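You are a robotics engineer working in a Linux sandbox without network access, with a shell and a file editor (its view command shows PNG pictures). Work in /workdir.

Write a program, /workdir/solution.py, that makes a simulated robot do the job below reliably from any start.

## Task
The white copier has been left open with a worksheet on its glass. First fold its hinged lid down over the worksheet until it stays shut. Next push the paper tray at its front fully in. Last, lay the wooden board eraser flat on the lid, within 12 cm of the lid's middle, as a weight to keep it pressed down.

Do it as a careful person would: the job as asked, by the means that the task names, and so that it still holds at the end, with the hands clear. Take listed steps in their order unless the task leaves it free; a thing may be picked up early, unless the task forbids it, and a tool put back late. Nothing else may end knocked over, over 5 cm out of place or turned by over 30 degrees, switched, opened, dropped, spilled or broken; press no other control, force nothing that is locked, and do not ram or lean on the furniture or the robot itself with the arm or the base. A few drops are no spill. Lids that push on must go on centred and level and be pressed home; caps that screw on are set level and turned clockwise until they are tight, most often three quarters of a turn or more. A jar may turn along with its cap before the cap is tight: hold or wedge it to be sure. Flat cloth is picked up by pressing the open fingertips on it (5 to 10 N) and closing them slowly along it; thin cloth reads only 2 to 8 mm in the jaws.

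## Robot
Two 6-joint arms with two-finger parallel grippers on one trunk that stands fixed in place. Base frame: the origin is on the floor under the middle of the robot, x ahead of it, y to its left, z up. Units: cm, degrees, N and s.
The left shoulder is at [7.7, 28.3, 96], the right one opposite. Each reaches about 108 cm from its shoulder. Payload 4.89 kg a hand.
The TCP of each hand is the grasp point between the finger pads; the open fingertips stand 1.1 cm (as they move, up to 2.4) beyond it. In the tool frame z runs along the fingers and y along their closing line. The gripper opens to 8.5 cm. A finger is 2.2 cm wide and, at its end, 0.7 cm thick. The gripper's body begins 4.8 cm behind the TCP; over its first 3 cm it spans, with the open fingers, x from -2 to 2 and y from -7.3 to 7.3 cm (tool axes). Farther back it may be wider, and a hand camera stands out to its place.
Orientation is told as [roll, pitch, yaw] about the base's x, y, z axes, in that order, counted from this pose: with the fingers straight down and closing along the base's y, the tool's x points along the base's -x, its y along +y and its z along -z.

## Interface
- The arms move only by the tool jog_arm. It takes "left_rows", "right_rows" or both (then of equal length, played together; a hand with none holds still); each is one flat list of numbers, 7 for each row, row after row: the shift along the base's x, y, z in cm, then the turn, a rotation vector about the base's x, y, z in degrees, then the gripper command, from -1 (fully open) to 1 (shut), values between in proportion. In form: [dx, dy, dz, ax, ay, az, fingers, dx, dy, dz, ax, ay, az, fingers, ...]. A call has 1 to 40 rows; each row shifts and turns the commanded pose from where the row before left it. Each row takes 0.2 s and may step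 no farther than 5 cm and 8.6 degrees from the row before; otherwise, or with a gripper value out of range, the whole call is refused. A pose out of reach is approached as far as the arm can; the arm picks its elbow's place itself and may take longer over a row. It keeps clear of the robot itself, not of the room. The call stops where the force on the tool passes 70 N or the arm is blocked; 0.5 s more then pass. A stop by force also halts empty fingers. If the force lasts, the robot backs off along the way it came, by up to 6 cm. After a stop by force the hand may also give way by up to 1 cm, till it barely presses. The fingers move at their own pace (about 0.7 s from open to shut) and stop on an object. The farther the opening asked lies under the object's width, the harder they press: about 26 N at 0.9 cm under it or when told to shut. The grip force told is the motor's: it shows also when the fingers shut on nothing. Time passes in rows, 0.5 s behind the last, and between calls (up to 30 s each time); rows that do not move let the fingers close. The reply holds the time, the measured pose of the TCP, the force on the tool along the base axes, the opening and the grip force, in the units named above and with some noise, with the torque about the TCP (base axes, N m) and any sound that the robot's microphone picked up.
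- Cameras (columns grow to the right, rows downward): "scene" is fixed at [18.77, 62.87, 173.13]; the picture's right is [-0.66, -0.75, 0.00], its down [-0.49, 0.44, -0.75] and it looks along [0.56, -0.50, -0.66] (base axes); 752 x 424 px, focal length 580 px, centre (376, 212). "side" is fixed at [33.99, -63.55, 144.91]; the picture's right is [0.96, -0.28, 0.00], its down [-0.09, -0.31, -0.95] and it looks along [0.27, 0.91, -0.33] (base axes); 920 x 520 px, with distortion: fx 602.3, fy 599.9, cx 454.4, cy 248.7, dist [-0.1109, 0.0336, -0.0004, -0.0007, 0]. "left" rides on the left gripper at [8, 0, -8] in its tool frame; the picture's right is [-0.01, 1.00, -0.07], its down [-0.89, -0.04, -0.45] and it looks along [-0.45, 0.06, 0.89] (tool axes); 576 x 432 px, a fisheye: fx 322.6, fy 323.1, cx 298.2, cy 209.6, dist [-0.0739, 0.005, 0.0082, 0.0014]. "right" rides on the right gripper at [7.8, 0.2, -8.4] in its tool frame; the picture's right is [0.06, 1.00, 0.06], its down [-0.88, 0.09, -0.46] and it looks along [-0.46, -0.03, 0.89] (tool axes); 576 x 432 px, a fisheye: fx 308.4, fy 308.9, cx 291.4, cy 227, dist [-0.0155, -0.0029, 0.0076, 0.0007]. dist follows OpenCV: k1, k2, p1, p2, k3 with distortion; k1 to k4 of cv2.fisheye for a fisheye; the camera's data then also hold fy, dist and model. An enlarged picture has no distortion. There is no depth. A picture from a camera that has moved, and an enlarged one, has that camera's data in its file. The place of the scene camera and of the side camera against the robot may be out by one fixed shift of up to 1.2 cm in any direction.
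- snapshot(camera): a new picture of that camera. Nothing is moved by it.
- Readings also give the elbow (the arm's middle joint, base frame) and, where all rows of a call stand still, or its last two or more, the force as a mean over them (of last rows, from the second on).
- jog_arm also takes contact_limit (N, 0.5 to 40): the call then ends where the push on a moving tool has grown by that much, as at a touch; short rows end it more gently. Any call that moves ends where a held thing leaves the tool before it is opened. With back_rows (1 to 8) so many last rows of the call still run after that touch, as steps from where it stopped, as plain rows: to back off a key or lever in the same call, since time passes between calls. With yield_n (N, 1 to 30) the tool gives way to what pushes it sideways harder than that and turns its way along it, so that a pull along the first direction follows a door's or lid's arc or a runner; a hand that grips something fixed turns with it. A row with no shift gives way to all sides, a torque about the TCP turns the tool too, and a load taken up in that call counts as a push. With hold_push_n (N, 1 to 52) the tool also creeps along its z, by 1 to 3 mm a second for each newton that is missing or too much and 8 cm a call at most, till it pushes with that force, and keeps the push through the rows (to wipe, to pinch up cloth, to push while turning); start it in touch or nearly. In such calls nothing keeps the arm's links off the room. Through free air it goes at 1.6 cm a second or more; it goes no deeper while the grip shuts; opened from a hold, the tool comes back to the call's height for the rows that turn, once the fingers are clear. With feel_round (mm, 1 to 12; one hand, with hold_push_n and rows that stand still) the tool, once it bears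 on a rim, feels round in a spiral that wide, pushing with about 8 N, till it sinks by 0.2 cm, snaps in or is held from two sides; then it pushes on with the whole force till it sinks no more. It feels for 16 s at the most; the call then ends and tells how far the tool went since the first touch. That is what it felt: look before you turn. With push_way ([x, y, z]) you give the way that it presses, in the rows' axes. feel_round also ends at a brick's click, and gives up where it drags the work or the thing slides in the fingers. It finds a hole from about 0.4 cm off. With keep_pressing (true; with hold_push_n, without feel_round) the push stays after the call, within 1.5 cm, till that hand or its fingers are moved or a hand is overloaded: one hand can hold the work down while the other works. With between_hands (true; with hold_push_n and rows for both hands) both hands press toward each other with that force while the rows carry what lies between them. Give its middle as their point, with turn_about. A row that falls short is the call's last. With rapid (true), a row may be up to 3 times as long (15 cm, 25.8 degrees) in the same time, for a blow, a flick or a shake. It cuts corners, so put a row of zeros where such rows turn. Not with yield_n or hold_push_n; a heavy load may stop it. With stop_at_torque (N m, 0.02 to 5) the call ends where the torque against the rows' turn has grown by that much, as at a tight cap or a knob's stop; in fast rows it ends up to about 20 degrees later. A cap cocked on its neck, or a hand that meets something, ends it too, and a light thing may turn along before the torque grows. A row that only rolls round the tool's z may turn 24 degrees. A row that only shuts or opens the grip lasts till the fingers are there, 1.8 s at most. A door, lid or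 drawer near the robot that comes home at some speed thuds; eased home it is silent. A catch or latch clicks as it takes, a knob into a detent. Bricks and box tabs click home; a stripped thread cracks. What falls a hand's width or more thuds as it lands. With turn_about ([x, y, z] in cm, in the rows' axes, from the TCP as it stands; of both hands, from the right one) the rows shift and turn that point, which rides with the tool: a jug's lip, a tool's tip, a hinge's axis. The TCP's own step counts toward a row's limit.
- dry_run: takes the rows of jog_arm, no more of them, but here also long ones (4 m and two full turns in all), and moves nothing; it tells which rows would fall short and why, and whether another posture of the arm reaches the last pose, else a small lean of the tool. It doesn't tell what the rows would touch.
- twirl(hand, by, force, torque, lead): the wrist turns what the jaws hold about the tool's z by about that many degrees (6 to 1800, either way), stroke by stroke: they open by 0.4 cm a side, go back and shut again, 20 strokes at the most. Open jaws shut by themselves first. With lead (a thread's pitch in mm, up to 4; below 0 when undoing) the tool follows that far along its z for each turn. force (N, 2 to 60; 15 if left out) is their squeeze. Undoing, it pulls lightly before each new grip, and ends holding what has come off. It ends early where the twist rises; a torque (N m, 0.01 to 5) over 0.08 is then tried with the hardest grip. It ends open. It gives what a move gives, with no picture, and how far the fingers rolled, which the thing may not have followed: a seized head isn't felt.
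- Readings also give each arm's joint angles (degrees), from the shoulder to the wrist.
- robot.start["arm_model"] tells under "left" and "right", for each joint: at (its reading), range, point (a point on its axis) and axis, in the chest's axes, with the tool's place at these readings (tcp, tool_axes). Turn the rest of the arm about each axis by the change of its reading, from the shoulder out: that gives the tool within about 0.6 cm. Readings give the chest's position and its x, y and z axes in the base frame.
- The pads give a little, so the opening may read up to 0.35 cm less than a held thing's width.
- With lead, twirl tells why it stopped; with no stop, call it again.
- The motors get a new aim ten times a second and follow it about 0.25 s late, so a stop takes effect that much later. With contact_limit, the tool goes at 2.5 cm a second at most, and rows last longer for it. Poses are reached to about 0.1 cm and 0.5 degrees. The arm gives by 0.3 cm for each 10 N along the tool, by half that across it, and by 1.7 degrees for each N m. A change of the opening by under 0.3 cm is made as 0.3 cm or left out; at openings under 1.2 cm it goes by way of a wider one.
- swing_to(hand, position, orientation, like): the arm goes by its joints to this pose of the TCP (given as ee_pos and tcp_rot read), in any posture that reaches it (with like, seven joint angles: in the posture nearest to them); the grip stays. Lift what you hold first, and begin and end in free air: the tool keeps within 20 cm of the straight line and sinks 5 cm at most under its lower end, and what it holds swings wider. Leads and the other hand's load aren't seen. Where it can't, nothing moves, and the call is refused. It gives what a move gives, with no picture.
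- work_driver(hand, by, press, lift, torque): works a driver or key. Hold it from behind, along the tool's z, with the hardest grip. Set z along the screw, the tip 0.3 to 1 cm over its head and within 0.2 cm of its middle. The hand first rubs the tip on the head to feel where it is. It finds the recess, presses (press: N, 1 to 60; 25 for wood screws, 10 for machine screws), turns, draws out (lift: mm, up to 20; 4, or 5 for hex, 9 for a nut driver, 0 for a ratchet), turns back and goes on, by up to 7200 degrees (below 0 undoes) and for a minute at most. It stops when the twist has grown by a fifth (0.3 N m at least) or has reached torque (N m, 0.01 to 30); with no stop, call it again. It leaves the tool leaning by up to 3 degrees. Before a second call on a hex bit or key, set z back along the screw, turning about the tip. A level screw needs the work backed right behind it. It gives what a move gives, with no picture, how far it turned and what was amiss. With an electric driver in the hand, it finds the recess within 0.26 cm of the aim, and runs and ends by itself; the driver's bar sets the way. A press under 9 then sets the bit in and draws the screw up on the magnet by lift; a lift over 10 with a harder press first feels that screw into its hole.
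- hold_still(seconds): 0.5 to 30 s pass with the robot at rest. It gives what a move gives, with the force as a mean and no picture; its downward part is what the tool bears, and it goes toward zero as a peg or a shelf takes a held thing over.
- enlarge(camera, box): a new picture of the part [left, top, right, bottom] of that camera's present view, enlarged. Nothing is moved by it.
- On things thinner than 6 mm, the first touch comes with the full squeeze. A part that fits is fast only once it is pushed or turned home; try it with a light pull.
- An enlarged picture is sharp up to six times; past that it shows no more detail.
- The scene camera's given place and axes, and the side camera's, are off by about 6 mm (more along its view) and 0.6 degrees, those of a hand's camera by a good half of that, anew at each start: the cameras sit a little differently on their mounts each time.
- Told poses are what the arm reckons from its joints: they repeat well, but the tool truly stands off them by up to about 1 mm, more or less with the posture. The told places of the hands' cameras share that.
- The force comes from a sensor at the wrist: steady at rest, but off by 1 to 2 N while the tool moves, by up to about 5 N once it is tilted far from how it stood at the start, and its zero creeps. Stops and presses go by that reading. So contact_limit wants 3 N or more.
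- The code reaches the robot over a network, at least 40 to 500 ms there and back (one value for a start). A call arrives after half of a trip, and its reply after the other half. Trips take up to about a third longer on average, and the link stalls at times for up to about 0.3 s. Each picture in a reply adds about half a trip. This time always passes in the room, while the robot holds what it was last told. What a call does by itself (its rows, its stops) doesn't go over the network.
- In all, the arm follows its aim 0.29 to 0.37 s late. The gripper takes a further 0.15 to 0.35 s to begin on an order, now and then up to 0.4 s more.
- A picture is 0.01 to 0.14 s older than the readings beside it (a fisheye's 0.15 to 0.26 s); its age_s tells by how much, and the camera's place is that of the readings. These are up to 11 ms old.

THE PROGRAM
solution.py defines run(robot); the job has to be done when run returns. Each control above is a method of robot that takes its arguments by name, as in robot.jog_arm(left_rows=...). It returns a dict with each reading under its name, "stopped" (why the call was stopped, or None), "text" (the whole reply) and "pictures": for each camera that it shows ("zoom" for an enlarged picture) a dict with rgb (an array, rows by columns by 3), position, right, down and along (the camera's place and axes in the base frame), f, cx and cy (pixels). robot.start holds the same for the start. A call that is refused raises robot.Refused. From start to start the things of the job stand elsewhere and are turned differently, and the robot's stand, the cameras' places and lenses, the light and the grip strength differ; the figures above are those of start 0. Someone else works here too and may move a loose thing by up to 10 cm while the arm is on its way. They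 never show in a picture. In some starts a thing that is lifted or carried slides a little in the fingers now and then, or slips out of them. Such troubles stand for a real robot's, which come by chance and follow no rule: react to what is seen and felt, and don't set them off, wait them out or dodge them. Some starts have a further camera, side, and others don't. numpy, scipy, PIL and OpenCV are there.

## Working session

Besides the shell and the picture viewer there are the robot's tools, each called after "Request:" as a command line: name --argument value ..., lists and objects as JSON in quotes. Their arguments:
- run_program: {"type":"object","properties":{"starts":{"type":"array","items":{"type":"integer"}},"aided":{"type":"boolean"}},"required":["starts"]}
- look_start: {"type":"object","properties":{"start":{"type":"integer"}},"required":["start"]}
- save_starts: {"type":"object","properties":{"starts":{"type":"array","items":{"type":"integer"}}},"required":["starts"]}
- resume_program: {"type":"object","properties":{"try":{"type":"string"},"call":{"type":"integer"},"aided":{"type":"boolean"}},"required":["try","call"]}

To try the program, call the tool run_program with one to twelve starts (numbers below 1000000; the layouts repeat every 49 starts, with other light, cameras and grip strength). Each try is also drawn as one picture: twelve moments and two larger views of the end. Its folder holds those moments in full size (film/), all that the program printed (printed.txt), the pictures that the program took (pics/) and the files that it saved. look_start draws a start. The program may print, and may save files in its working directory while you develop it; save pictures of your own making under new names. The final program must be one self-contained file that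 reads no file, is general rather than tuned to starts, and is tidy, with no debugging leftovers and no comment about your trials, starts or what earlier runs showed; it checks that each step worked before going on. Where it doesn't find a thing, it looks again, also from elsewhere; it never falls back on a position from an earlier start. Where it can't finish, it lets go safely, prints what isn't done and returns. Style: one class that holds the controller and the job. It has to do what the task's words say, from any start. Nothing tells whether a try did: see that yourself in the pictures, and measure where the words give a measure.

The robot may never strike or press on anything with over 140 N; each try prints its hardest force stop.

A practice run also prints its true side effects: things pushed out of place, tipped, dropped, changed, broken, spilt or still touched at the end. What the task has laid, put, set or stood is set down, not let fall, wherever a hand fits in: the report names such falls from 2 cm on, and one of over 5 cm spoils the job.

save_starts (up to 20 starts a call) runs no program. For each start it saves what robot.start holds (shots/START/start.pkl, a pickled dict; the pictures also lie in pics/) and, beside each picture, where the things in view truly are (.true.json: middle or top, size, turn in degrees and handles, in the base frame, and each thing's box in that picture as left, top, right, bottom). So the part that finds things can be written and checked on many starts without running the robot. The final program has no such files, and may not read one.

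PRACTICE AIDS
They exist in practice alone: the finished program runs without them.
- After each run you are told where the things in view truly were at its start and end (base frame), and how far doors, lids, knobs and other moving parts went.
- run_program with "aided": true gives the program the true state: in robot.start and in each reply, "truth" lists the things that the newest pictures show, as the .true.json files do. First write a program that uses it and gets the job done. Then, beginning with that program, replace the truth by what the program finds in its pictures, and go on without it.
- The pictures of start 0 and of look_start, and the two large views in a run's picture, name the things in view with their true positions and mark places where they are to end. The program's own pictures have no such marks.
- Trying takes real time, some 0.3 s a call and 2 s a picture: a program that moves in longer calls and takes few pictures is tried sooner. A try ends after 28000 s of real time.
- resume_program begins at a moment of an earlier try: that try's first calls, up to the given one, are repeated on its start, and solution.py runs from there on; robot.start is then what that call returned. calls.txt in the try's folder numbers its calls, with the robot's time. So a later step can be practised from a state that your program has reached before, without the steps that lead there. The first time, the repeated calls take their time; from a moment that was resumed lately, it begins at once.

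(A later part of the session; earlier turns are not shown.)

```bash
cd /workdir && cat parts/20* parts/30*
```

```text
    # ---------------------------------------------------------------- seeing the eraser

    def warmth(self, view):
        """An image in which wood is bright, and both the black shelf and the white copier are dark."""
        if "warmth" not in view:
            red, _, blue = np.moveaxis(cv2.GaussianBlur(self.balanced(view), (0, 0), 0.6), -1, 0)
            view["warmth"] = 340 * (red - blue) / (red + 0.6)
        return view["warmth"]

    def spot_eraser(self, views, support, roll):
        """Likely poses of the eraser on the shelf or the lid, lying on its felt or rolled onto its side."""
        face = self.turn("x", roll)
        height = abs(face[2]) @ ERASER
        top = self.grid(np.arange(-38, 12, 0.4), np.arange(-44, 54, 0.4), [support[5] + height]).reshape(125, -1, 3)
        patch = self.grid(range(-19, 20), range(-19, 20), [0]).reshape(39, 39, 3) * 0.4
        plane, found = 0, []
        for view in views:
            lens = self.eye(view)[0]
            values, free = self.sample(view, self.warmth(view), top)
            behind = top + (top - lens) * (height + 0.1) / (lens[2] - top[..., 2:])
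            free &= ~self.hidden(top, lens, [BODY, LID]) & (self.box_distance(behind, [support]) < 0)
            plane = plane + np.float32(np.clip(values / 60, 0, 1) - 0.5) * free
        for heading in self.turn("z", np.arange(0, 180, 5)[:, None]):
            beyond = self.box_distance(patch @ heading @ face + WOOD_MIDDLE, [WOOD])
            pattern = np.float32(beyond < 0) - np.float32(0.6) * ((beyond > 0) & (beyond < 1.5))
            _, score, _, (column, row) = cv2.minMaxLoc(cv2.matchTemplate(plane, pattern, cv2.TM_CCORR))
            found.append((score, top[row + 19, column + 19] - height / 2 * Z, heading))
        _, middle, heading = max(found, key=lambda option: option[0])
        return [(middle + 1.3 * heading @ aside - axes @ WOOD_MIDDLE * (1, 1, 0), axes)
                for axes in (heading @ self.turn("x", way) for way in {roll, -roll}) for aside in (0 * X, X, -X, Y, -Y)]

    def wood_outline(self, eye):
        """The outline of the wood in the eraser's own frame; from the felt's side only a flank or an end shows."""
        box = np.reshape(WOOD, (3, 2))
        if eye[2] < WOOD[4]:
            axis = int(abs(eye[1]) > ERASER[1])
            box[axis] = np.sign(eye[axis]) * (box[axis, 1] - EDGE_RADIUS) + np.array([-EDGE_RADIUS, EDGE_RADIUS])
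        return self.outline(box.ravel(), EDGE_RADIUS, eye, 0.5)

    def fit_eraser(self, views, eraser, spreads=LYING, reaches=(1.2, 0.8, 0.4, 0.2)):
        """Adjust a pose of the eraser to the outline of its wood.

        Returns the pose, how many points of the outline are shown, the share of them that agrees, a score,
        and the backing: how many hold the pose in the direction in which it is least certain.
        """
        (middle, axes), moved = eraser, np.zeros(7)
        order = [0, 2, 1, 3, 5, 4] if self.on_side(axes) else list(range(6))
        for reach in reaches:
            rows, misses, pixels, expected = [], [], [], 0
            for view in views:
                lens = self.eye(view)[0]
                rim, out = self.wood_outline((lens - middle) @ axes)
                points, ways = middle + (rim + moved[6] * out) @ axes.T, out @ axes.T
                span = int(reach * view["f"] / np.linalg.norm(lens - middle)) + 2
                miss, clear, pixel = self.edges(view, self.warmth(view), points, ways, span)
                values, shown, _ = self.profiles(view, self.warmth(view), points, ways, span + 3)
                shown &= ~self.hidden(points + 0.3 * ways, lens, [BODY, LID])
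                expected += (shown & (clear | (values[:, -1] < 40))).sum()
                rows.append(np.column_stack([out, np.cross(rim, out), np.ones(len(rim))])[clear & shown])
                misses.append(miss[clear & shown])
                pixels.append(pixel[clear & shown])
            rows, misses, pixels = map(np.concatenate, (rows, misses, pixels))
            step = self.solve(rows, misses, np.hypot(pixels, 0.12), -moved, np.append(spreads[order], SWELL))
            middle, axes = middle + axes @ step[:3], axes @ Rotation.from_rotvec(step[3:6]).as_matrix()
            moved += step
        agreeing = rows[abs(misses - rows @ step) < pixels + 0.15][:, order[:2]]
        share = len(agreeing) / (expected + 2)
        return SimpleNamespace(pose=(middle, axes), shown=expected, share=share, score=share ** 2 * expected,
                               backing=np.linalg.eigvalsh(agreeing.T @ agreeing)[0])

    def see_eraser(self, views, from_afar=False, trusted=False):
        """Note where the views show the eraser. A trusted pose is kept unless they speak against it.

        Only views from afar show enough of it to tell that it has rolled onto its side.
        """
        guesses = [self.eraser] if self.eraser else []
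        rolls = (0, 90) if from_afar or (self.eraser and self.on_side(self.eraser[1])) else (0,)
        for support, roll in itertools.product((SHELF, LID), rolls):
            guesses += self.spot_eraser(views, support, roll)
        fits = [self.fit_eraser(views, guess) for guess in guesses]
        for fit in fits:
            if self.box_distance(self.eraser_points(fit.pose), [COPIER_BOX]).min() < -0.7:
                fit.score = 0.0
            elif self.on_side(fit.pose[1]):
                mirrored = fit.pose[0] + 2 * fit.pose[1] @ WOOD_MIDDLE, fit.pose[1] @ self.turn("x", 180)
                fit.pose = max(fit.pose, mirrored, key=lambda pose: self.felt_shown(views[-1], pose))
                fit.score *= 0.6 + 0.35 * self.felt_shown(views[-1], fit.pose)
        top = max(fit.score for fit in fits)
        sure = [fit for fit in fits if fit.share > 0.58 and fit.backing > 2.5 and fit.score > 0.8 * top]
        if sure:
            middle, axes = max(sure, key=lambda fit: fit.score).pose
            end_for_end = axes[:, 0] @ guesses[0][1][:, 0] < 0
            self.note_eraser((middle, axes @ self.turn("z", 180 * end_for_end)))
        elif not trusted or (fits[0].shown > 10 and fits[0].share < 0.4):
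            self.note_eraser(None)

    def felt_shown(self, view, eraser):
        """The share of the felt's free edge that shows, for an eraser that lies on its side."""
        middle, axes = eraser
        points = middle + self.grid((-1.2, -2.2), range(-5, 6), [0])[:, [1, 2, 0]] @ axes.T + ERASER[1] / 2 * Z
        values, free = self.sample(view, cv2.blur(self.balanced(view).mean(-1), (3, 3)), points.reshape(2, -1, 3))
        felt, beyond = values
        return np.mean(free.all(0) & (felt < 0.4) & ((felt > 1.3 * beyond) | (beyond > 0.5)))

    @staticmethod
    def on_side(axes):
        return abs(axes[2, 2]) < 0.7

    def eraser_points(self, eraser):
        """Points along the eraser's four long edges."""
        middle, axes = eraser
        return middle + (self.grid((-1, -0.5, 0, 0.5, 1), (-1, 1), (-1, 1)) * ERASER / 2) @ axes.T

    def note_eraser(self, eraser):
        """Remember where the eraser lies, so that the arms go round it."""
        self.eraser, self.loose = eraser, []
        if eraser is not None:
            half = abs(eraser[1]) @ ERASER / 2
            self.loose = [np.column_stack([eraser[0] - half, eraser[0] + half]).ravel()]

    def see_held(self, hand):
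        """Check how the eraser sits in the fingers: it may have slid, or rolled onto another face as they shut."""
        views, (place, turn), (middle, axes) = [self.look(hand)], self.pose(hand), self.held[hand]
        faces = sorted(axes @ self.turn("x", [[0], [90], [180], [270]]), key=lambda face: face[2, 2])
        faces = faces[1:3] if self.opening[hand] < NARROW_GRIP else faces[:1]
        fits = [self.fit_eraser(views, (place + turn @ middle, turn @ face), GRIPPED) for face in faces]
        middle, axes = max(fits, key=lambda fit: fit.score / (0.3 + abs((fit.pose[0] - place) @ turn[:, 1]))).pose
        self.held[hand] = (middle - place) @ turn, turn.T @ axes

    # ---------------------------------------------------------------- the arms' model

    def pose(self, hand):
        """The TCP's measured place and axes."""
        place = (np.array(self.reading[hand + "_ee_pos"]) - self.origin) @ self.axes
        return place, self.axes.T @ self.turn("xyz", self.reading[hand + "_tcp_rot"]) @ FINGERS_DOWN

    def joints(self, hand):
        return np.delete(np.array(self.reading[hand + "_joint angles"], float), 2)

    def forward(self, hand, joints):
        """For rows of joint angles: the TCP's places and axes, and balls that fill the arm."""
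        side = 1 if hand == "right" else -1
        pan, lift, bend, nod, swing, roll = np.radians(np.atleast_2d(joints)).T[..., None]
        out = (np.cos(pan) * X + side * np.sin(pan) * Y) @ self.axes
        inward = side * np.cross(Z, out)
        base = (self.base[hand] - self.origin) @ self.axes
        upper = UPPER_ARM * (np.sin(lift) * out + np.cos(lift) * Z)
        fore = FOREARM * (np.sin(lift + bend) * out + np.cos(lift + bend) * Z)
        ahead = np.cos(nod - lift - bend) * out + np.sin(nod - lift - bend) * Z
        z = np.cos(swing) * inward + side * np.sin(swing) * np.cross(inward, ahead)
        x = -np.cos(roll) * ahead - side * np.sin(roll) * np.cross(z, ahead)
        elbow, wrist = base + upper, base + upper + fore
        centre = wrist + WRIST_ASIDE * inward + WRIST_AHEAD * ahead
        balls = [(base + 13.8 * inward + t * upper, 7.0) for t in (0, 0.25, 0.5, 0.75, 1)]
        balls += [(elbow + 1.5 * inward + 0.06 * fore, 7.7)]
        balls += [(elbow + 0.7 * inward + t * fore, 5.0) for t in np.linspace(0.2, 0.9, 8)]
        balls += [(wrist - 1.7 * inward - 0.17 * fore, 5.0), (wrist - 0.3 * inward + 0.02 * fore, 5.2)]
        balls += [(wrist + t * inward, 5.2) for t in (5, 10, 14.5)]
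        balls += [(centre - t * ahead, 5.2) for t in (5, -1)]
        balls += [(centre + t * z, radius) for t, radius in ((-1.5, 5.2), (3, 5.2), (8, 4.6), (11.5, 4.0))]
        return (centre + TOOL_LENGTH * z, np.stack([x, np.cross(z, x), z], -1),
                np.stack([b[0] for b in balls], 1), np.array([b[1] for b in balls]))

    def inverse(self, hand, places, turns):
        """Joint angles (elbow up) for poses of the TCP, and which of them the arm can take."""
        side = 1 if hand == "right" else -1
        places = np.atleast_2d(places)
        turns = self.axes @ np.broadcast_to(turns, (len(places), 3, 3))
        x, z = turns[..., 0], turns[..., 2]
        centre = places @ self.axes.T + self.origin - self.base[hand] - TOOL_LENGTH * z
        aside = WRIST_ASIDE / np.hypot(centre[:, 0], centre[:, 1])
        pan = side * np.arctan2(centre[:, 1], centre[:, 0]) - np.arcsin(np.minimum(aside, 1))
        out = np.outer(np.cos(pan), X) + np.outer(side * np.sin(pan), Y)
        inward = side * np.cross(Z, out)
        ahead = side * np.cross(z, inward)
        ahead /= np.linalg.norm(ahead, axis=1, keepdims=True) + 1e-9
        wrist = centre - WRIST_AHEAD * ahead
        far, high = (wrist * out).sum(1), wrist[:, 2]
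        cosine = (far ** 2 + high ** 2 - UPPER_ARM ** 2 - FOREARM ** 2) / (2 * UPPER_ARM * FOREARM)
        bend = np.arccos(np.clip(cosine, -1, 1))
        lift = np.arctan2(far, high) - np.arctan2(FOREARM * np.sin(bend), UPPER_ARM + FOREARM * np.cos(bend))
        nod = lift + bend + np.arctan2(ahead[:, 2], (ahead * out).sum(1))
        swing = np.arccos(np.clip((z * inward).sum(1), -1, 1))
        roll = side * np.arctan2((np.cross(x, ahead) * z).sum(1), -(x * ahead).sum(1))
        joints = np.degrees(np.stack([pan, lift, bend, nod, swing, roll], 1))
        return joints, (aside < 0.6) & np.all((joints > JOINTS_LOW) & (joints < JOINTS_HIGH), 1)

    @staticmethod
    def finger_reach(opening):
        """How far the fingertips stand beyond the TCP."""
        return np.sqrt(5.75 ** 2 - (opening / 2 - 0.57) ** 2) - 3.3

    def linkage(self, opening):
        """Points (y, z in the tool frame) along the outer link of a finger."""
        swung = np.arccos((opening / 2 - 0.57) / 5.75) - 1.002
        knuckle = 3.06 + 3.18 * np.cos(swung), -8.35 + 3.18 * np.sin(swung)
        return np.linspace((opening / 2 + 2.55, self.finger_reach(opening) - 5.1), knuckle, 5)

    def finger_balls(self, opening):
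        """Balls (x, y, z, radius in the tool frame) that amply cover the fingers and the palm in a picture."""
        half, tip, link = opening / 2, self.finger_reach(opening), self.linkage(opening)
        root = half + 0.75, tip - 4.45
        spine = np.vstack([np.linspace((half + 0.35, tip - 0.3), root, 7), np.linspace(root, (1.3, -7.5), 7), link,
                           np.linspace((0, -7), link[-1], 5), np.linspace(root, link[2], 4)])
        fingers = [(x, side * y, z, 0.8) for y, z in spine for x in (-0.8, 0.1, 0.95) for side in (-1, 1)]
        palm = self.grid((-1.2, 0, 1.2), np.arange(-2, 2.1, 0.5), (-5.6, -6.6), [0.8])
        return np.vstack([fingers, palm])

    def hand_balls(self, hand, opening):
        """Balls (x, y, z, radius in the tool frame) that outline the gripper and what it holds."""
        half, tip = opening / 2, self.finger_reach(opening)
        quarter = [(HALF_FINGER, half + 0.75, tip, 0), (0.6, half + 1.0, tip - 1.3, 0.45),
                   (0.7, half + 1.1, tip - 3.3, 0.5), (1.1, half + 0.75, tip - 4.45, 0.6),
                   (0, 1.2, -6.6, 2.0), (0.8, 2.0, -8.8, 2.3)]
        quarter += [(0.85, y, z, 0.62) for y, z in self.linkage(opening)]
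        balls = [(a * x, b * y, z, r) for x, y, z, r in quarter for a in (-1, 1) for b in (-1, 1)]
        lens, along = self.mount[hand]
        balls += [(*(lens - 1.9 * along), 2.1), (5.8, 0, -11.2, 1.3)]
        balls += [(-4.15, y, z, 1.3) for y in (-1.4, 1.4) for z in (-9.0, -11.6)]
        if hand in self.held:
            balls += [(*point, 0) for point in self.eraser_points(self.held[hand])]
        return np.array(balls)

    def bulk(self, hand, joints):
        """A coarse set of balls for a whole arm with its hand."""
        place, turn, centres, radii = self.forward(hand, joints)
        ends = [place + turn @ point for point in ((0, 0, -4), self.mount[hand][0])]
        return np.concatenate([centres, np.stack(ends, 1)], 1), np.append(radii, (7.5, 3.5))

    def gaps(self, hand, joints, opening=None, other=None):
        """The free space round each ball of the arm; other is the other arm's bulk, if it counts."""
        place, turn, centres, radii = self.forward(hand, joints)
        balls = self.hand_balls(hand, self.opening[hand] if opening is None else opening)
        centres = np.concatenate([centres, place[:, None] + balls[:, :3] @ turn.transpose(0, 2, 1)], 1)
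        tray = (TRAY_HANDLE[0] - self.tray_out, -28, -13, 13, SHELF_Z, -9.8)
        boxes = [COPIER_BOX, OUTPUT_SHELF, tray, *self.room, *([] if other is None else self.loose)]
        gaps = np.minimum(self.box_distance(centres, boxes),
                          self.box_distance(centres @ self.axes.T + self.origin, TRUNK))
        if self.lid_angle:
            lid = np.add(LID, (-1.6, 0, 0, 0, -0.5, 0.5))
            gaps = np.minimum(gaps, self.box_distance(centres @ self.turn("y", self.lid_angle), [lid]))
        gaps -= np.append(radii, balls[:, 3])
        if other is None:
            return gaps
        (own, own_radii), (theirs, their_radii) = self.bulk(hand, joints), other
        flat = theirs.reshape(-1, 3)
        squares = (own ** 2).sum(-1)[..., None] + (flat ** 2).sum(-1) - 2 * own @ flat.T
        apart = (np.sqrt(np.maximum(squares, 0)) - np.tile(their_radii, len(theirs))).min(-1)
        return np.concatenate([gaps, apart - own_radii - 3.0], 1)

    def room_at(self, hand, places, turns, opening=None):
        """The least free space round the arm at each pose; far below zero where it can't reach."""
        joints, possible = self.inverse(hand, places, turns)
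        room = np.full(len(joints), -99.0)
        if possible.any():
            room[possible] = self.gaps(hand, joints[possible], opening).min(1)
        return room
```

```bash
cd /workdir && cat parts/40* parts/45* parts/50* parts/80*
```

```text
    # ---------------------------------------------------------------- planning and moving

    @staticmethod
    def other(hand):
        return "left" if hand == "right" else "right"

    @staticmethod
    def resample(path, spacing):
        """The path through joint space in even steps; the spacing may differ from leg to leg."""
        legs = np.linalg.norm(np.diff(path, axis=0) * CM_PER_DEGREE, axis=1)
        along = np.append(0, np.cumsum(legs / spacing + 1e-9))
        marks = np.linspace(0, along[-1], int(np.ceil(along[-1])) + 2)
        return np.stack([np.interp(marks, along, angles) for angles in np.transpose(path)], 1)

    def relax(self, hand, path, other, berth):
        """Bend a path, with its ends fixed, till it keeps the berth from all things where it can."""
        first = path * CM_PER_DEGREE
        tangent = first[2:] - first[:-2]
        tangent /= np.linalg.norm(tangent, axis=1, keepdims=True) + 1e-9
        probes = np.vstack([np.zeros(6), 0.02 * np.eye(6)])

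        def across(vectors):
            return vectors - tangent * (vectors * tangent).sum(1, keepdims=True)

        def crowding(joints):
            gaps = self.gaps(hand, joints, other=other)
            least = gaps.min(1)
            least -= 0.15 * np.log(np.exp((least[:, None] - gaps) / 0.15).sum(1))
            beyond = np.maximum(JOINTS_LOW - joints, 0) + np.maximum(joints - JOINTS_HIGH, 0)
            return (4 * np.maximum(2 - least, 0) ** 2 + 0.08 * np.maximum(berth - least, 0) ** 2
                    + (beyond ** 2).sum(1))

        def cost(values):
            shift = across(values.reshape(-1, 6))
            tried = (first[1:-1] + shift)[:, None] + probes
            crowd = crowding(tried.reshape(-1, 6) / CM_PER_DEGREE).reshape(-1, 7)
            steps = np.diff(np.pad(shift, ((1, 1), (0, 0))), axis=0)
            slope = (crowd[:, 1:] - crowd[:, :1]) / 0.02 - np.diff(steps, axis=0) + 0.01 * shift
            return crowd[:, 0].sum() + 0.5 * (steps ** 2).sum() + 0.005 * (shift ** 2).sum(), across(slope).ravel()

        found = minimize(cost, np.zeros(tangent.size), jac=True, method="L-BFGS-B", options={"maxfun": 50})
        return (first + np.pad(across(found.x.reshape(-1, 6)), ((1, 1), (0, 0)))) / CM_PER_DEGREE

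    def gate(self, hand, joints):
        """For a hand down beside the copier, the postures that lead it up and out over the lid."""
        place, turn = (value[0] for value in self.forward(hand, joints)[:2])
        if place[1] > LID[2] or place[0] < -36 or place[2] > 12:
            return []
        way, possible = self.inverse(hand, [(*place[:2], max(place[2], 4)), (place[0] - 3, -18, 10)], turn)
        return list(way[possible])

    def routes(self, hand, start, goal):
        """Lists of postures to pass on the way to the goal, the most direct first."""
        out, back = self.gate(hand, start), self.gate(hand, goal)[::-1]
        detours = ([start, *out][-1] + [*back, goal][0]) / 2 + self.random.normal((0, -25, 10, -15, 0, 0), 12, (7, 6))
        direct = [[], out + back] if out and back else [out + back]
        return direct + [[*out, detour, *back] for detour in np.clip(detours, JOINTS_LOW, JOINTS_HIGH)]

    def plan(self, hand, goal, routes=None, berth=8.0):
        """A clear path of joint angles from where the arm is to the goal."""
        start = self.joints(hand)
        other = self.bulk(self.other(hand), self.joints(self.other(hand)))
        enough = min(self.gaps(hand, [start, goal], other=other).min(), 1.8) - 0.3
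        tried = []
        for route in routes or self.routes(hand, start, goal):
            path = self.relax(hand, self.resample([start, *route, goal], 3.0), other, berth)
            tried.append((self.gaps(hand, self.resample(path, 0.7), other=other).min(), path))
            if tried[-1][0] >= enough:
                break
        room, path = max(tried, key=lambda option: option[0])
        if room < min(enough, 0.25):
            raise RuntimeError(f"the {hand} arm has no clear way")
        return path

    def rows(self, hand, places, turns):
        """The rows that take the hand from where it is through the poses."""
        place, turn = self.pose(hand)
        turns = np.concatenate([[turn], np.broadcast_to(turns, (len(places), 3, 3))])
        shifts = np.diff(np.vstack([place, places]), axis=0)
        spins = Rotation.from_matrix(turns[1:] @ turns[:-1].transpose(0, 2, 1)).as_rotvec(degrees=True)
        grip = np.full(len(places), 1 - 2 * self.asked[hand] / WIDE_OPEN)
        return {hand + "_rows": np.column_stack([shifts @ self.axes.T, spins @ self.axes.T, grip]).ravel().tolist()}

    def jog(self, hand, places, turns, check=False, **options):
        """Go through the poses, a row for each. Returns why the arm was stopped, or None."""
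        turns = np.broadcast_to(turns, (len(places), 3, 3))
        for part in np.array_split(np.arange(len(places)), -(-len(places) // 40)):
            rows = self.rows(hand, places[part], turns[part])
            if check and "fall short" in self.robot.dry_run(**rows)["text"]:
                return "the pose is out of reach"
            self.reading = self.robot.jog_arm(**rows, **options)
            self.opening[hand] = float(np.clip(self.reading[hand + "_opening"], 0, WIDE_OPEN))
            if self.reading["stopped"]:
                return self.reading["stopped"]
        return None

    def follow(self, hand, path, limit=None):
        """Follow a path of joint angles; the less room there is, the slower, and feeling for a touch."""
        fine = self.resample(path, 0.5)
        places, turns = self.forward(hand, fine)[:2]
        legs = np.linalg.norm(np.diff(fine, axis=0) * CM_PER_DEGREE, axis=1) + 1e-6
        spins = self.angle(turns[:-1], turns[1:])
        travel = np.max([np.linalg.norm(np.diff(places, axis=0), axis=1), spins / 2.1, legs / 1.6], 0)
        pace = np.clip(0.45 * self.gaps(hand, fine).min(1)[1:], 0.5, 3.2)
        joints = self.resample(fine, pace * legs / travel)[1:]
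        tight = (np.convolve(self.gaps(hand, joints).min(1) < 2.5, np.ones(3))[1:-1] > 0) | bool(limit)
        for part in np.split(np.arange(len(joints)), np.flatnonzero(np.diff(tight)) + 1):
            options = {"contact_limit": limit or 15} if tight[part[0]] else {}
            stopped = self.jog(hand, *self.forward(hand, joints[part])[:2], check=True, **options)
            if stopped:
                return stopped
        return None

    def go(self, hand, goal):
        """Take the arm to a posture through free air."""
        stopped = self.follow(hand, self.plan(hand, goal))
        if stopped or np.linalg.norm(self.pose(hand)[0] - self.forward(hand, goal)[0][0]) > 1.5:
            raise RuntimeError(f"the {hand} arm did not arrive ({stopped})")

    @staticmethod
    def between(start, end, count):
        """So many poses on the straight way from one pose to another, without the first."""
        share = np.arange(1, count + 1)[:, None] / count
        spin = Rotation.from_matrix(end[1] @ start[1].T).as_rotvec()
        return start[0] + share * (end[0] - start[0]), Rotation.from_rotvec(share * spin).as_matrix() @ start[1]

    def line(self, hand, place, turn=None, step=0.8, **options):
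        """Move straight to a pose, by step cm a row. Returns why the arm was stopped, or None."""
        start = self.pose(hand)
        turn = start[1] if turn is None else turn
        count = int(max(np.linalg.norm(place - start[0]), self.angle(start[1], turn) / 2.5) / step) + 1
        return self.jog(hand, *self.between(start, (place, turn), count), **options)

    def shift(self, hand, by, **options):
        return self.line(hand, self.pose(hand)[0] + by, **options)

    def set_jaws(self, hand, opening, rows=1):
        """Ask for an opening, reached evenly over so many rows, and wait for the fingers."""
        opening = min(opening, WIDE_OPEN)
        if abs(opening - self.asked[hand]) < 0.05:
            return
        ramp = np.append(np.linspace(self.opening[hand], opening, rows + 1)[1:], [opening] * 3)
        self.asked[hand] = opening
        flat = np.column_stack([np.zeros((len(ramp), 6)), 1 - 2 * ramp / WIDE_OPEN]).ravel().tolist()
        self.reading = self.robot.jog_arm(**{hand + "_rows": flat})
        self.opening[hand] = float(np.clip(self.reading[hand + "_opening"], 0, WIDE_OPEN))

    def make_way(self, hand, postures):
        """Park the other arm where it is well clear of these postures of the working one."""
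        idle = self.other(hand)
        needed, now = self.bulk(hand, postures), self.joints(idle)
        room_only = self.gaps(idle, now).shape[1]
        if self.gaps(idle, now, other=needed)[:, room_only:].min() > 7:
            return
        spots = np.array([(pan, lift, bend, lift + bend, 90, np.clip(now[5], -60, 60)) for pan, lift, bend
                          in self.grid(np.arange(-90, 51, 10), (-28, -15), (70, 90, 110))])
        both = self.bulk(hand, np.vstack([postures, self.joints(hand)]))
        merit = np.minimum(self.gaps(idle, spots, other=both).min(1), 14)
        merit -= 0.02 * np.linalg.norm((spots - now) * CM_PER_DEGREE, axis=1)
        self.go(idle, spots[merit.argmax()])

    def fingertip(self, turns, toward, opening=0.0):
        """From the TCP to the part of the fingertips that leads in a direction."""
        lead = np.clip(12 * (toward @ turns), -1, 1) * (HALF_FINGER, 0 if opening else 0.7, 0)
        return np.einsum("...ij,...j->...i", turns, lead + self.finger_reach(opening) * Z)

    def best_stroke(self, tips, turns, drawbacks, toward, least):
        """Of strokes (rows of fingertip places and tool axes) the roomiest: its hand and postures."""
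        turns = np.broadcast_to(turns, (*tips.shape, 3)).reshape(-1, 3, 3)
        places = tips.reshape(-1, 3) - self.fingertip(turns, toward)
        options = []
        for hand in HANDS:
            joints, possible = self.inverse(hand, places, turns)
            possible = possible.reshape(len(tips), -1).all(1)
            for path, drawback in zip(joints.reshape(len(tips), -1, 6)[possible], drawbacks[possible]):
                gaps = self.gaps(hand, path, 0.0)
                slack = np.minimum(path - JOINTS_LOW, JOINTS_HIGH - path).min()
                merit = 3 * min(gaps.min(), 1.1) + 0.3 * min(gaps[:, :ARM_BALLS].min(), 7) + 0.06 * min(slack, 12)
                if gaps.min() > least:
                    options.append((merit - drawback + 0.3 * (hand == "right"), hand, path))
        if not options:
            raise RuntimeError("neither arm reaches there")
        return max(options, key=lambda option: option[0])[1:]

    def begin_stroke(self, hand, path):
        self.make_way(hand, path)
        self.set_jaws(hand, 0.0)
        self.go(hand, path[0])

    def press_home(self, hand, way, home, limits, enough):
        """Press along a way, with rising force limits, till it gives no more or has gone far enough.

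        Returns how far short of home the fingertips stand.
        """
        def short():
            place, turn = self.pose(hand)
            return home - (place + self.fingertip(turn, way)) @ way

        self.shift(hand, (short() + 2.2) * way, step=0.12, contact_limit=limits[0])
        for limit in limits[1:]:
            before = short()
            if before < enough:
                break
            self.shift(hand, (max(before, 0) + 0.2 + limit / 25) * way, step=0.12, contact_limit=limit)
            if short() < 0.6 and before - short() < 0.15:
                break
        return short()

    # ---------------------------------------------------------------- going to look

    def viewpoints(self, hand, target, distance):
        """Postures from which the hand's camera sees the target past the fingers, and their merits."""
        lens, along = self.mount[hand]
        angles = self.grid(range(-150, 181, 30), range(-40, 41, 10), range(-40, 41, 10))
        turns = self.turn("zyx", angles) @ FINGERS_DOWN
        sights = turns @ self.turn("y", 8) @ along
        joints, possible = self.inverse(hand, target - distance * sights - turns @ lens, turns)
        possible &= ~self.hidden(target, target - distance * sights, [COPIER_BOX])
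        joints, sights = joints[possible], sights[possible]
        if not len(joints):
            return joints, np.zeros(0)
        travel = np.linalg.norm((joints - self.joints(hand)) * CM_PER_DEGREE, axis=1)
        room = self.gaps(hand, joints).min(1)
        return joints[room > 2], (np.minimum(room, 5) - travel / 60 - 8 * sights[:, 2])[room > 2]

    def survey(self, hand, target):
        """Look down on a place; the first time twice, with the hand turned about, to learn how its camera sits."""
        joints, merits = self.viewpoints(hand, target, 33)
        if not len(joints):
            return []
        chosen = [merits.argmax()]
        if hand not in self.surveyed:
            sides = self.forward(hand, joints)[1][:, :, 0]
            chosen.append((merits - 3 * sides @ sides[chosen[0]]).argmax())
        self.make_way(hand, joints[chosen])
        views = []
        for posture in joints[chosen]:
            self.go(hand, posture)
            views.append(self.look(hand))
        self.surveyed.add(hand)
        self.fit_copier(views)
        return views

    def find_copier(self):
        """Look ahead with both hands, and then to the sides, till the open copier is found."""
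        views = [self.view(camera, picture) for camera, picture in self.robot.start["pictures"].items()]
        for pitch, yaw in ((-20, 0), (-25, 30), (-25, -30), (-35, 0)):
            self.origin, self.axes = np.zeros(3), np.eye(3)
            for hand in HANDS:
                (place,), (turn,) = self.forward(hand, self.home[hand])[:2]
                tilted = self.turn("yz", (pitch, yaw)) @ turn
                place = place + (tilted - turn) @ Z * TOOL_LENGTH / 2
                if self.inverse(hand, place, tilted)[1][0]:
                    self.line(hand, place, tilted, step=2.0)
            views += self.look_round()
            self.views, self.camera_error = [], {camera: np.zeros(6) for camera in self.camera_error}
            self.spot_copier(views)
            if self.fit_copier(views, (12, 12, 8, 4, 3)) > 0.62:
                self.lid_angle = self.see_lid(views)
                for view in views:
                    view["lid_angle"] = self.lid_angle
                self.tray_out = self.see_tray(views)
                if self.tray_out is not None:
                    return
        raise RuntimeError("the copier is not to be seen")

    def find_eraser(self):
        """Look for the eraser beside the copier, on it and on its far side, with either hand."""
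        for target in (STRIP_SIGHT, STRIP_SIGHT - 4 * X - 2 * Y, LID_MIDDLE + Z, LID_MIDDLE + 36 * Y):
            for hand in sorted(HANDS, key=lambda h: (h not in self.surveyed, h != self.working)):
                views = self.survey(hand, target)
                if views:
                    self.see_eraser(views, from_afar=True)
                if self.eraser:
                    return
        raise RuntimeError("the eraser is not to be seen")

    # ---------------------------------------------------------------- the lid and the tray

    def lid_stroke(self):
        """The hand and the postures that lead the lid's free edge down along its arc."""
        angles = np.radians(np.linspace(min(self.lid_angle + 12, 86), 4, 16))
        arc = LID_PRESS_RADIUS * np.stack([-np.cos(angles), 0 * angles, np.sin(angles)], 1)
        slope, yaw, aside = self.grid(range(25, 76, 10), range(-45, 46, 15), (-8, 0, 8)).T
        tips = arc + (LID_MIDDLE[1] + aside)[:, None, None] * Y
        turns = self.turn("yz", np.column_stack([slope - 90, yaw]))[:, None] @ FINGERS_DOWN
        angle, self.lid_angle = self.lid_angle, 0.0
        try:
            return self.best_stroke(tips, turns, abs(slope - 55) / 30 + abs(yaw) / 25 + abs(aside) / 15, -Z, 0.6)
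        finally:
            self.lid_angle = angle

    def shut_lid(self):
        """Fold the lid down with the closed fingertips and press it home."""
        hand, path = self.lid_stroke()
        self.begin_stroke(hand, path)
        stopped = self.jog(hand, *self.forward(hand, self.resample(path, 1.5)[1:])[:2])
        short = np.inf if stopped else self.press_home(hand, -Z, -LID_MIDDLE[2], (12, 20, 30, 40), -np.inf)
        self.shift(hand, 3 * Z if stopped else 7 * Z - X)
        views = self.look_round()
        self.lid_angle = self.see_lid(views)
        if abs(short) > 1.4 or self.lid_angle > 5:
            raise RuntimeError("the lid did not stay shut")
        self.lid_angle, self.felt_height = 0.0, self.origin[2] + short
        self.fit_copier([dict(view, lid_angle=0.0) for view in views])

    def tray_stroke(self):
        """The hand and the postures that push the tray in; the fingers may begin steeper than they end."""
        ahead = np.append(np.linspace(self.tray_out + 3.5, 0.8, 6), 0)
        styles = self.grid(range(-150, 181, 30), (20, 35, 65, 95), (20, 35, 50, 65), range(-60, 61, 15), (-3, 0, 3))
        spin, first, last, yaw, aside = styles.T[..., None]
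        slopes = last + (first - last) * ahead / ahead[0]
        tips = TRAY_HANDLE + np.stack(np.broadcast_arrays(-ahead, aside, -np.maximum(slopes - 55, 0) / 33), -1)
        angles = np.stack(np.broadcast_arrays(spin, slopes - 90, yaw), -1)
        turns = (self.turn("zyz", angles.reshape(-1, 3)) @ FINGERS_DOWN).reshape(*tips.shape, 3)
        drawbacks = np.maximum(first, last) / 50 + abs(yaw) / 50 + abs(np.sin(np.radians(spin))) / 2 + abs(aside) / 10
        out, self.tray_out = self.tray_out, -3.0
        try:
            return self.best_stroke(tips, turns, drawbacks[:, 0], X, 0.1)
        finally:
            self.tray_out = out

    def push_tray(self):
        """Push the tray in by its handle till it stands against its stop."""
        hand, path = self.tray_stroke()
        self.begin_stroke(hand, path)
        self.follow(hand, path[:-1], limit=35)
        short = self.press_home(hand, X, TRAY_HANDLE[0], (7, 15, 24, 35), -0.1)
        self.shift(hand, -2 * X)
        self.jog(hand, *self.forward(hand, self.resample([self.joints(hand), path[3], path[2]], 1.5)[1:])[:2])
        views = self.look_round()
        if short < -1.0:
            short += self.refit_copier(views)
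        else:
            self.fit_copier(views)
        seen = self.see_tray(views)
        if seen is None:
            self.follow(hand, path[2::-1], limit=15)
            seen = self.see_tray(self.survey(hand, TRAY_HANDLE - 3 * X))
        self.tray_out = max(seen or 0.0, short)
        if short > 0.6 or self.tray_out > 1.4:
            raise RuntimeError("the tray did not go fully in")
        self.tray_out = 0.0

    # ---------------------------------------------------------------- the job

    def withdraw(self):
        """Set down what is still held, and take both hands back to where they began."""
        for hand in list(self.held):
            if self.holds(hand):
                self.shift(hand, (SHELF_Z - self.pose(hand)[0][2]) * Z, step=0.3, contact_limit=6)
            self.let_go(hand)
        for hand in sorted(HANDS, key=lambda h: h != self.working):
            if self.box_distance(self.pose(hand)[0][None], [COPIER_BOX, OUTPUT_SHELF])[0] < 22:
                self.make_way(hand, self.home[hand][None])
                self.go(hand, self.home[hand])

    def attempt(self, step, tries):
        """Do a step, again if it goes wrong. Returns what was amiss the last time, or None."""
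        trouble = None
        for _ in range(tries):
            try:
                return step()
            except (RuntimeError, ValueError, self.robot.Refused) as error:
                trouble = str(error)
        return trouble

    def work(self):
        trouble = self.attempt(self.find_copier, 1)
        if trouble:
            print(f"Nothing is done: {trouble}.")
            return
        steps = {"shut the lid": self.shut_lid, "push the tray in": self.push_tray,
                 "lay the eraser on the lid": self.lay_eraser}
        for index, step in enumerate(steps.values()):
            trouble = self.attempt(step, 3)
            if trouble:
                print(f"Not done: {', '.join(list(steps)[index:])} ({trouble}).")
                break
        trouble = self.attempt(self.withdraw, 3)
        if trouble:
            print(f"Not done: take the hands clear ({trouble}).")


def run(robot):
    CopierJob(robot).work()
```

```bash
cd /workdir && cat sim.py summ.py dev_tail.py edit.py odd.py brief.sh
```

```text
"""Offline kinematic stand-in: runs the planning of the whole job with true places."""
from dev import *
from multiprocessing import Pool
import traceback,os
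SLIP=bool(os.environ.get('SLIP'))
def yaw(e): return (np.degrees(np.arctan2(e[1][1,0],e[1][0,0]))+90)%180-90
class Sim(CopierJob):
    def setpose(s,h,p,R):
        s.reading=dict(s.reading);q,ok=s.inverse(h,p,R)
        s.reading[h+'_ee_pos']=s.axes@p+s.origin
        s.reading[h+'_tcp_rot']=Rotation.from_matrix(s.axes@R@FINGERS_DOWN.T).as_euler('xyz',degrees=True)
        s.reading[h+'_joint angles']=np.insert(q[0],2,0)
    def jog(s,h,places,turns,check=False,**o):
        turns=np.broadcast_to(turns,(len(places),3,3));s.t+=.2*len(places)+.8
        for p,R in zip(places,turns):
            if h in s.held and 'contact_limit' in o and p[1]>-20 and (p+R@s.held[h][0])[2]<1.65: return 'touch'
            if o.get('contact_limit')==4 and p[2]<s.floor: return 'touch'
            s.setpose(h,p,R)
        if check and not (s.phase=='tray' and places[-1][2]<0 and places[0][2]<0):
            g=s.gaps(h,s.inverse(h,places,turns)[0],other=s.bulk(s.other(h),s.joints(s.other(h))))
            if g.min()<s.least[0]: s.least=(g.min(),s.phase,worst(g.min(0),1))
    def set_jaws(s,h,op,rows=1):
        s.asked[h]=op;s.opening[h]=op if not s.span or op>s.span else s.span
    def press_home(s,h,way,home,*a):
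        p,R=s.pose(h);s.setpose(h,p+way*(home-(p+s.fingertip(R,way))@way),R);s.out+=' '+h[0];return 0.
    def fit_copier(s,*a,**k): pass
    def see_eraser(s,*a,**k): s.note_eraser(s.E)
    def see_lid(s,v): return 0.
    see_tray=see_lid
    def look(s,c): return {}
    def see_held(s,h): pass
    def survey(s,*a): p,s.phase=s.phase,'survey';r=super().survey(*a);s.phase=p;return r
    def hover(s,*a):
        sp,s.span=s.span,0;r=super().hover(*a);s.span=sp;return r
    def slide(s,h,st,sh):
        s.phase='drag';s.out+=' |%s %s %s|'%(h[0],st.round(0).astype(int).tolist(),sh[:2].round(1).tolist());b=s.beside(st);s.floor=-99 if b else s.slide_poses(s.eraser,st[None],0)[0][0,2];super().slide(h,st,sh);m,a=s.E;r=s.r;s.floor=-99;s.slippery=SLIP
        if b:
            p=m+a[:,:2]@st[3:]+r.normal(0,.25,3)*(1,1,0);n=int(np.linalg.norm(sh)/.1);c=r.uniform(3.3,5.5);mu=r.uniform(.4,.7);R=r.uniform(1.1,1.6)
            for _ in range(n):
                p=p+sh/n;l=complex(*((p-m)@a)[:2]);core=np.clip(l.real,-5,5)+1j*np.clip(l.imag,-1.8,1.8);nm=np.exp(1j*np.angle(core-l));lev=1j*core/nm/c;mo=complex(*(sh@a)[:2])/nm
                f=mo-lev*(lev.conjugate()*mo).real/(1+abs(lev)**2);f=1+1j*np.clip(f.imag/max(f.real,1e-6),-mu,mu);sp=(lev.conjugate()*f).real
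                am=max(.5+R-abs(core-l),0)/max(1+sp*lev.real,.3);d=am*f*nm;m=m+a[:,:2]@(d.real,d.imag);a=Rz(am*sp/c)@a
            s.E=m,a
        elif not SLIP: s.E=(m+sh+r.normal(0,.15,3)*(1,1,0),Rz(r.normal(0,.01)*np.linalg.norm(sh))@a)
        s.see_eraser()
    def better_places(s,*a): o=s.out;r=super().better_places(*a);s.out=o;return r
    def best_grasp(s,e):
        g=super().best_grasp(e);s.out+=' (%.1f %.1f %.0f) m%.2f r%.2f'%(*e[0][:2],yaw(e),g[0],g[1]);return g
    def pick(s,h,st,op):
        s.phase='pick';s.out+=' PICK %s %s'%(h[0],st.round(1).tolist());s.span=s.grasp_poses(s.eraser,st[None])[2][0];return super().pick(h,st,op)
    def lay(s,h):
        s.phase='lay';p,R=s.lay_pose(h);s.E=(p+R@s.held[h][0],R@s.held[h][1]);r=super().lay(h);s.span=0;s.out+=' LAID %.0f'%np.linalg.norm((s.E[0]-LID_MIDDLE)[:2]);return r
def one(a):
    s,k=a;_,e=job(s);j=Sim(Fake(start(s)));j.origin,j.axes=_.origin,_.axes;r=j.r=np.random.default_rng(100*s+k);t=time.process_time()
    while k:
        e=(np.array([r.uniform(*((-22,-7) if k<10 else (-8,-3))),r.uniform(-31.8,-25),-10.5]),Rz(r.uniform(0,np.pi)))
        if e[0][1]+5.5*abs(e[1][1,0])+2.3*abs(e[1][0,0])<-22.3 and e[0][0]+5.5*abs(e[1][0,0])+2.3*abs(e[1][1,0])<-.5: break
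    T=truth(s);j.lid_angle=T['copier lid']['now'];j.tray_out=T['copier paper tray']['now']
    j.E=e;j.span=0;j.t=0;j.out='%d/%d'%(s,k);j.least=(9,'','')
    try:
        j.phase='lid';j.shut_lid();j.phase='tray';j.push_tray();j.lay_eraser();j.phase='home';j.withdraw()
    except RuntimeError as x: j.out+=' FAIL %s %s'%(j.phase,x)
    except Exception: j.out+=traceback.format_exc()
    return j.out+' least %.2f %s %s'%j.least+' cpu %.0fs t %.0f'%(time.process_time()-t,j.t)
if __name__=='__main__':
  S=eval(sys.argv[1]);K=eval(sys.argv[2]) if len(sys.argv)>2 else [0]
  with Pool(2) as p:
    for o in p.imap(one,[(s,k) for k in K for s in S]): print(o,flush=True)
import re,sys
L=open('v/sim.txt').read().split('\n');n=0
for l in L:
    m=re.search(r'least (\S+)',l);g=re.findall(r' m(\S+) r',l)
    if l and (not m or 'FAIL' in l or float(m[1])<.6 or float(g[-1])<.1 or l.count('|')>2): print(l[:330]);n+=1
print(n,'of',len(L),sum('|' in l for l in L),'dragged')


import pickle,time,traceback
np.set_printoptions(precision=2,suppress=True,linewidth=200)
class Spy:
    def __init__(s,r): s.r=r;s.start=r.start;s.Refused=r.Refused;s.job=None;s.truth={}
    def note(s,r):
        t=r.get('truth')
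        if t: s.truth.update({x['name']:x for x in (t['things'] if isinstance(t,dict) else t)})
    def __getattr__(s,n):
        def f(**k):
            try: out=getattr(s.r,n)(**k)
            except s.Refused as e: print('  REFUSED',n,e);raise
            j=s.job;s.note(out)
            if n=='jog_arm':
                h=[a for a in k if a.endswith('rows')][0][:-5];old=j.reading;j.reading=out
                extra=[l[:70] for l in out['text'].split('\n') if not l.startswith(('left','right','chest','t:'))]
                print('  %.1f'%out['t'],h[0],len(k[h+'_rows'])//7,j.pose(h)[0],'F',j.force(h).round(1),'op',out[h+'_opening'],'gap %.2f'%j.gaps(h,j.joints(h)).min(),k.get('contact_limit',''),*extra);j.reading=old
            if n=='dry_run' and 'short' in out['text']: print('  DRY',out['text'][:300])
            return out
        return f
class Dev(CopierJob):
    def force(s,h): return np.array(s.reading[h+'_ft_force'])@s.axes
    def state(s):
        return dict(origin=s.origin,axes=s.axes,camera_error={k:v.copy() for k,v in s.camera_error.items()},lid_angle=s.lid_angle,tray_out=s.tray_out,eraser=s.eraser,held=dict(s.held),opening=dict(s.opening),asked=dict(s.asked),felt_height=s.felt_height,white=dict(s.white),reading=dict(s.reading,pictures=0))
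    def view(s,c,p):
        s.log.append((c,p,s.state(),dict(s.robot.truth)));print('   view',len(s.log)-1,c);return super().view(c,p)
    def show(s,e): return 'None' if e is None else '%s %.0f tilt %.0f'%(e[0],(np.degrees(np.arctan2(e[1][1,0],e[1][0,0]))+90)%180-90,np.degrees(np.arccos(min(1,abs(e[1][2,2])))))
    def true_eraser(s):
        e=s.robot.truth.get('board eraser')
        return '' if e is None else ' TRUE '+s.show(((np.array(e['centre'])-s.origin)@s.axes,s.axes.T@s.turn('z',e['yaw'])))+' %s'%e['tilt']
    def fit_copier(s,*a,**k):
        t=time.process_time();r=super().fit_copier(*a,**k);T=s.robot.truth
        print('COPIER share %.2f'%r,s.origin,'%.2f'%np.degrees(np.arctan2(s.axes[1,0],s.axes[0,0])),('err',(s.origin-T['copier lid']['pivot'])@s.axes) if 'copier lid' in T else '','%.1fs'%(time.process_time()-t));return r
    def see_lid(s,v): r=super().see_lid(v);print('LID',r,s.robot.truth.get('copier lid',{}).get('now'));return r
    def see_tray(s,v): r=super().see_tray(v);print('TRAY',r and round(r,1),s.robot.truth.get('copier paper tray',{}).get('now'));return r
    def begin_stroke(s,h,path): print('STROKE',h,Rotation.from_matrix(s.forward(h,path[[0,-1]])[1]@FINGERS_DOWN).as_euler('zyz',degrees=True).round().tolist());super().begin_stroke(h,path)
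    def press_home(s,*a): r=super().press_home(*a);print('SHORT %.2f'%r);return r
    def see_eraser(s,*a,**k): super().see_eraser(*a,**k);print('ERASER',s.show(s.eraser),s.true_eraser())
    def see_held(s,h):
        b=s.held[h];super().see_held(h);p,R=s.pose(h);print('HELD',b[0],s.held[h][0],s.show((p+R@s.held[h][0],R@s.held[h][1])),s.true_eraser())
    def survey(s,h,t): print('SURVEY',h,t);return super().survey(h,t)
    def best_grasp(s,e): t=time.process_time();g=super().best_grasp(e);s.quiet or print('GRASP merit %.2f room %.2f'%g[:2],*g[2:],'%.1fs'%(time.process_time()-t));return g
    def slide(s,*a): print('DRAG',*a);return super().slide(*a)
    def better_places(s,*a): s.quiet=1;r=super().better_places(*a);s.quiet=0;return r
    quiet=0
    def pick(s,*a): print('PICK');return super().pick(*a)
    def lay(s,*a): print('LAY');return super().lay(*a)
    def withdraw(s,*a): print('WITHDRAW');return super().withdraw(*a)
    def plan(s,h,*a,**k):
        t=time.process_time();p=super().plan(h,*a,**k);print('  plan',len(p),'%.1fs'%(time.process_time()-t),'room %.2f'%s.gaps(h,s.resample(p,.7)).min());return p
    def attempt(s,step,tries):
        def f():
            try: return step()
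            except Exception as e: print('TROUBLE',repr(e));raise
        return super().attempt(f,tries)
def run(robot):
    spy=Spy(robot);spy.note(robot.start);j=Dev(spy);spy.job=j;j.log=[]
    try: j.work()
    except Exception: print('CRASH',traceback.format_exc()[-1200:])
    print('END t',j.reading['t']);print(' '*3000)
    pickle.dump((robot.start,j.log),open('log.pkl','wb'))
def sub(f,a,b):
    f='/workdir/parts/'+[x for x in __import__('os').listdir('/workdir/parts') if x.startswith(f)][0]
    s=open(f).read();assert s.count(a)==1,(f,a,s.count(a));open(f,'w').write(s.replace(a,b))
def method(f,name,new):
    f='/workdir/parts/'+[x for x in __import__('os').listdir('/workdir/parts') if x.startswith(f)][0]
    import re
    s=open(f).read();a=s.index('    def %s('%name);m=re.search(r'\n\n(    (def |@|# ---)|\ndef )',s[a:]);b=a+m.start()+1 if m else len(s)
    open(f,'w').write(s[:a]+new.strip('\n')+'\n'+s[b:])
import sys,glob,re
import numpy as np
for d in sorted(glob.glob(f'runs/{sys.argv[1]}_*')):
    L=open(d+'/printed.txt').read().split('\n');ph='';out=[];n=dict(DRAG=0,PICK=0,SURVEY=0);sh=[];fm={}
    for i,l in enumerate(L):
        w=l.split(' ')[0]
        if w in('STROKE','SURVEY','DRAG','PICK','LAY','WITHDRAW'): ph=w if w!='STROKE' else ('TRAY' if sh else 'LID')
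        if w in n: n[w]+=1
        if w=='SHORT': sh.append(l.split()[1])
        if w in('TROUBLE','CRASH','Not','Nothing') or l.startswith(('  REFUSED','  DRY','ERASER None','TRAY None')): out.append(l[:90])
        m=re.search(r' F \[([^]]*)\]',l)
        if m: fm[ph]=max(fm.get(ph,0),round(float(np.linalg.norm(np.array(m[1].split(),float)))))
        if 'stopped' in l and (ph in('PICK','SURVEY','WITHDRAW') or 'left the tool' in l or re.search(r' (12|8) stopped',l) and ph=='LAY' or ' 15 stopped' in l and ph=='DRAG') or re.search('sound|thud|heard',l) : out.append(ph+re.sub(' +',' ',l)[:150])
    cs=[l.split()[2] for l in L if l.startswith('COPIER')];g=[l.split()[2]+'/'+l.split()[4] for l in L if l.startswith('GRASP')]
    print(d.split('start')[1],'d%d p%d s%d'%tuple(n.values()),'short',*sh,'cop',cs[0],min(cs),'grasp',*g,'F',*[k[:1]+str(v) for k,v in fm.items()],*['\n      '+o for o in out])
#!/bin/sh
for d in /workdir/runs/$1_*; do echo "== $(basename $d)"; grep -E "^(LID|TRAY|SHORT|ERASER|GRASP|DRAG|HELD|TROUBLE|CRASH|Not|  REFUSED|  DRY|END)" $d/printed.txt | sed 's/  */ /g;s/ tilt 0//g' | cut -c1-150 | tr '\n' '|'; echo; done
```

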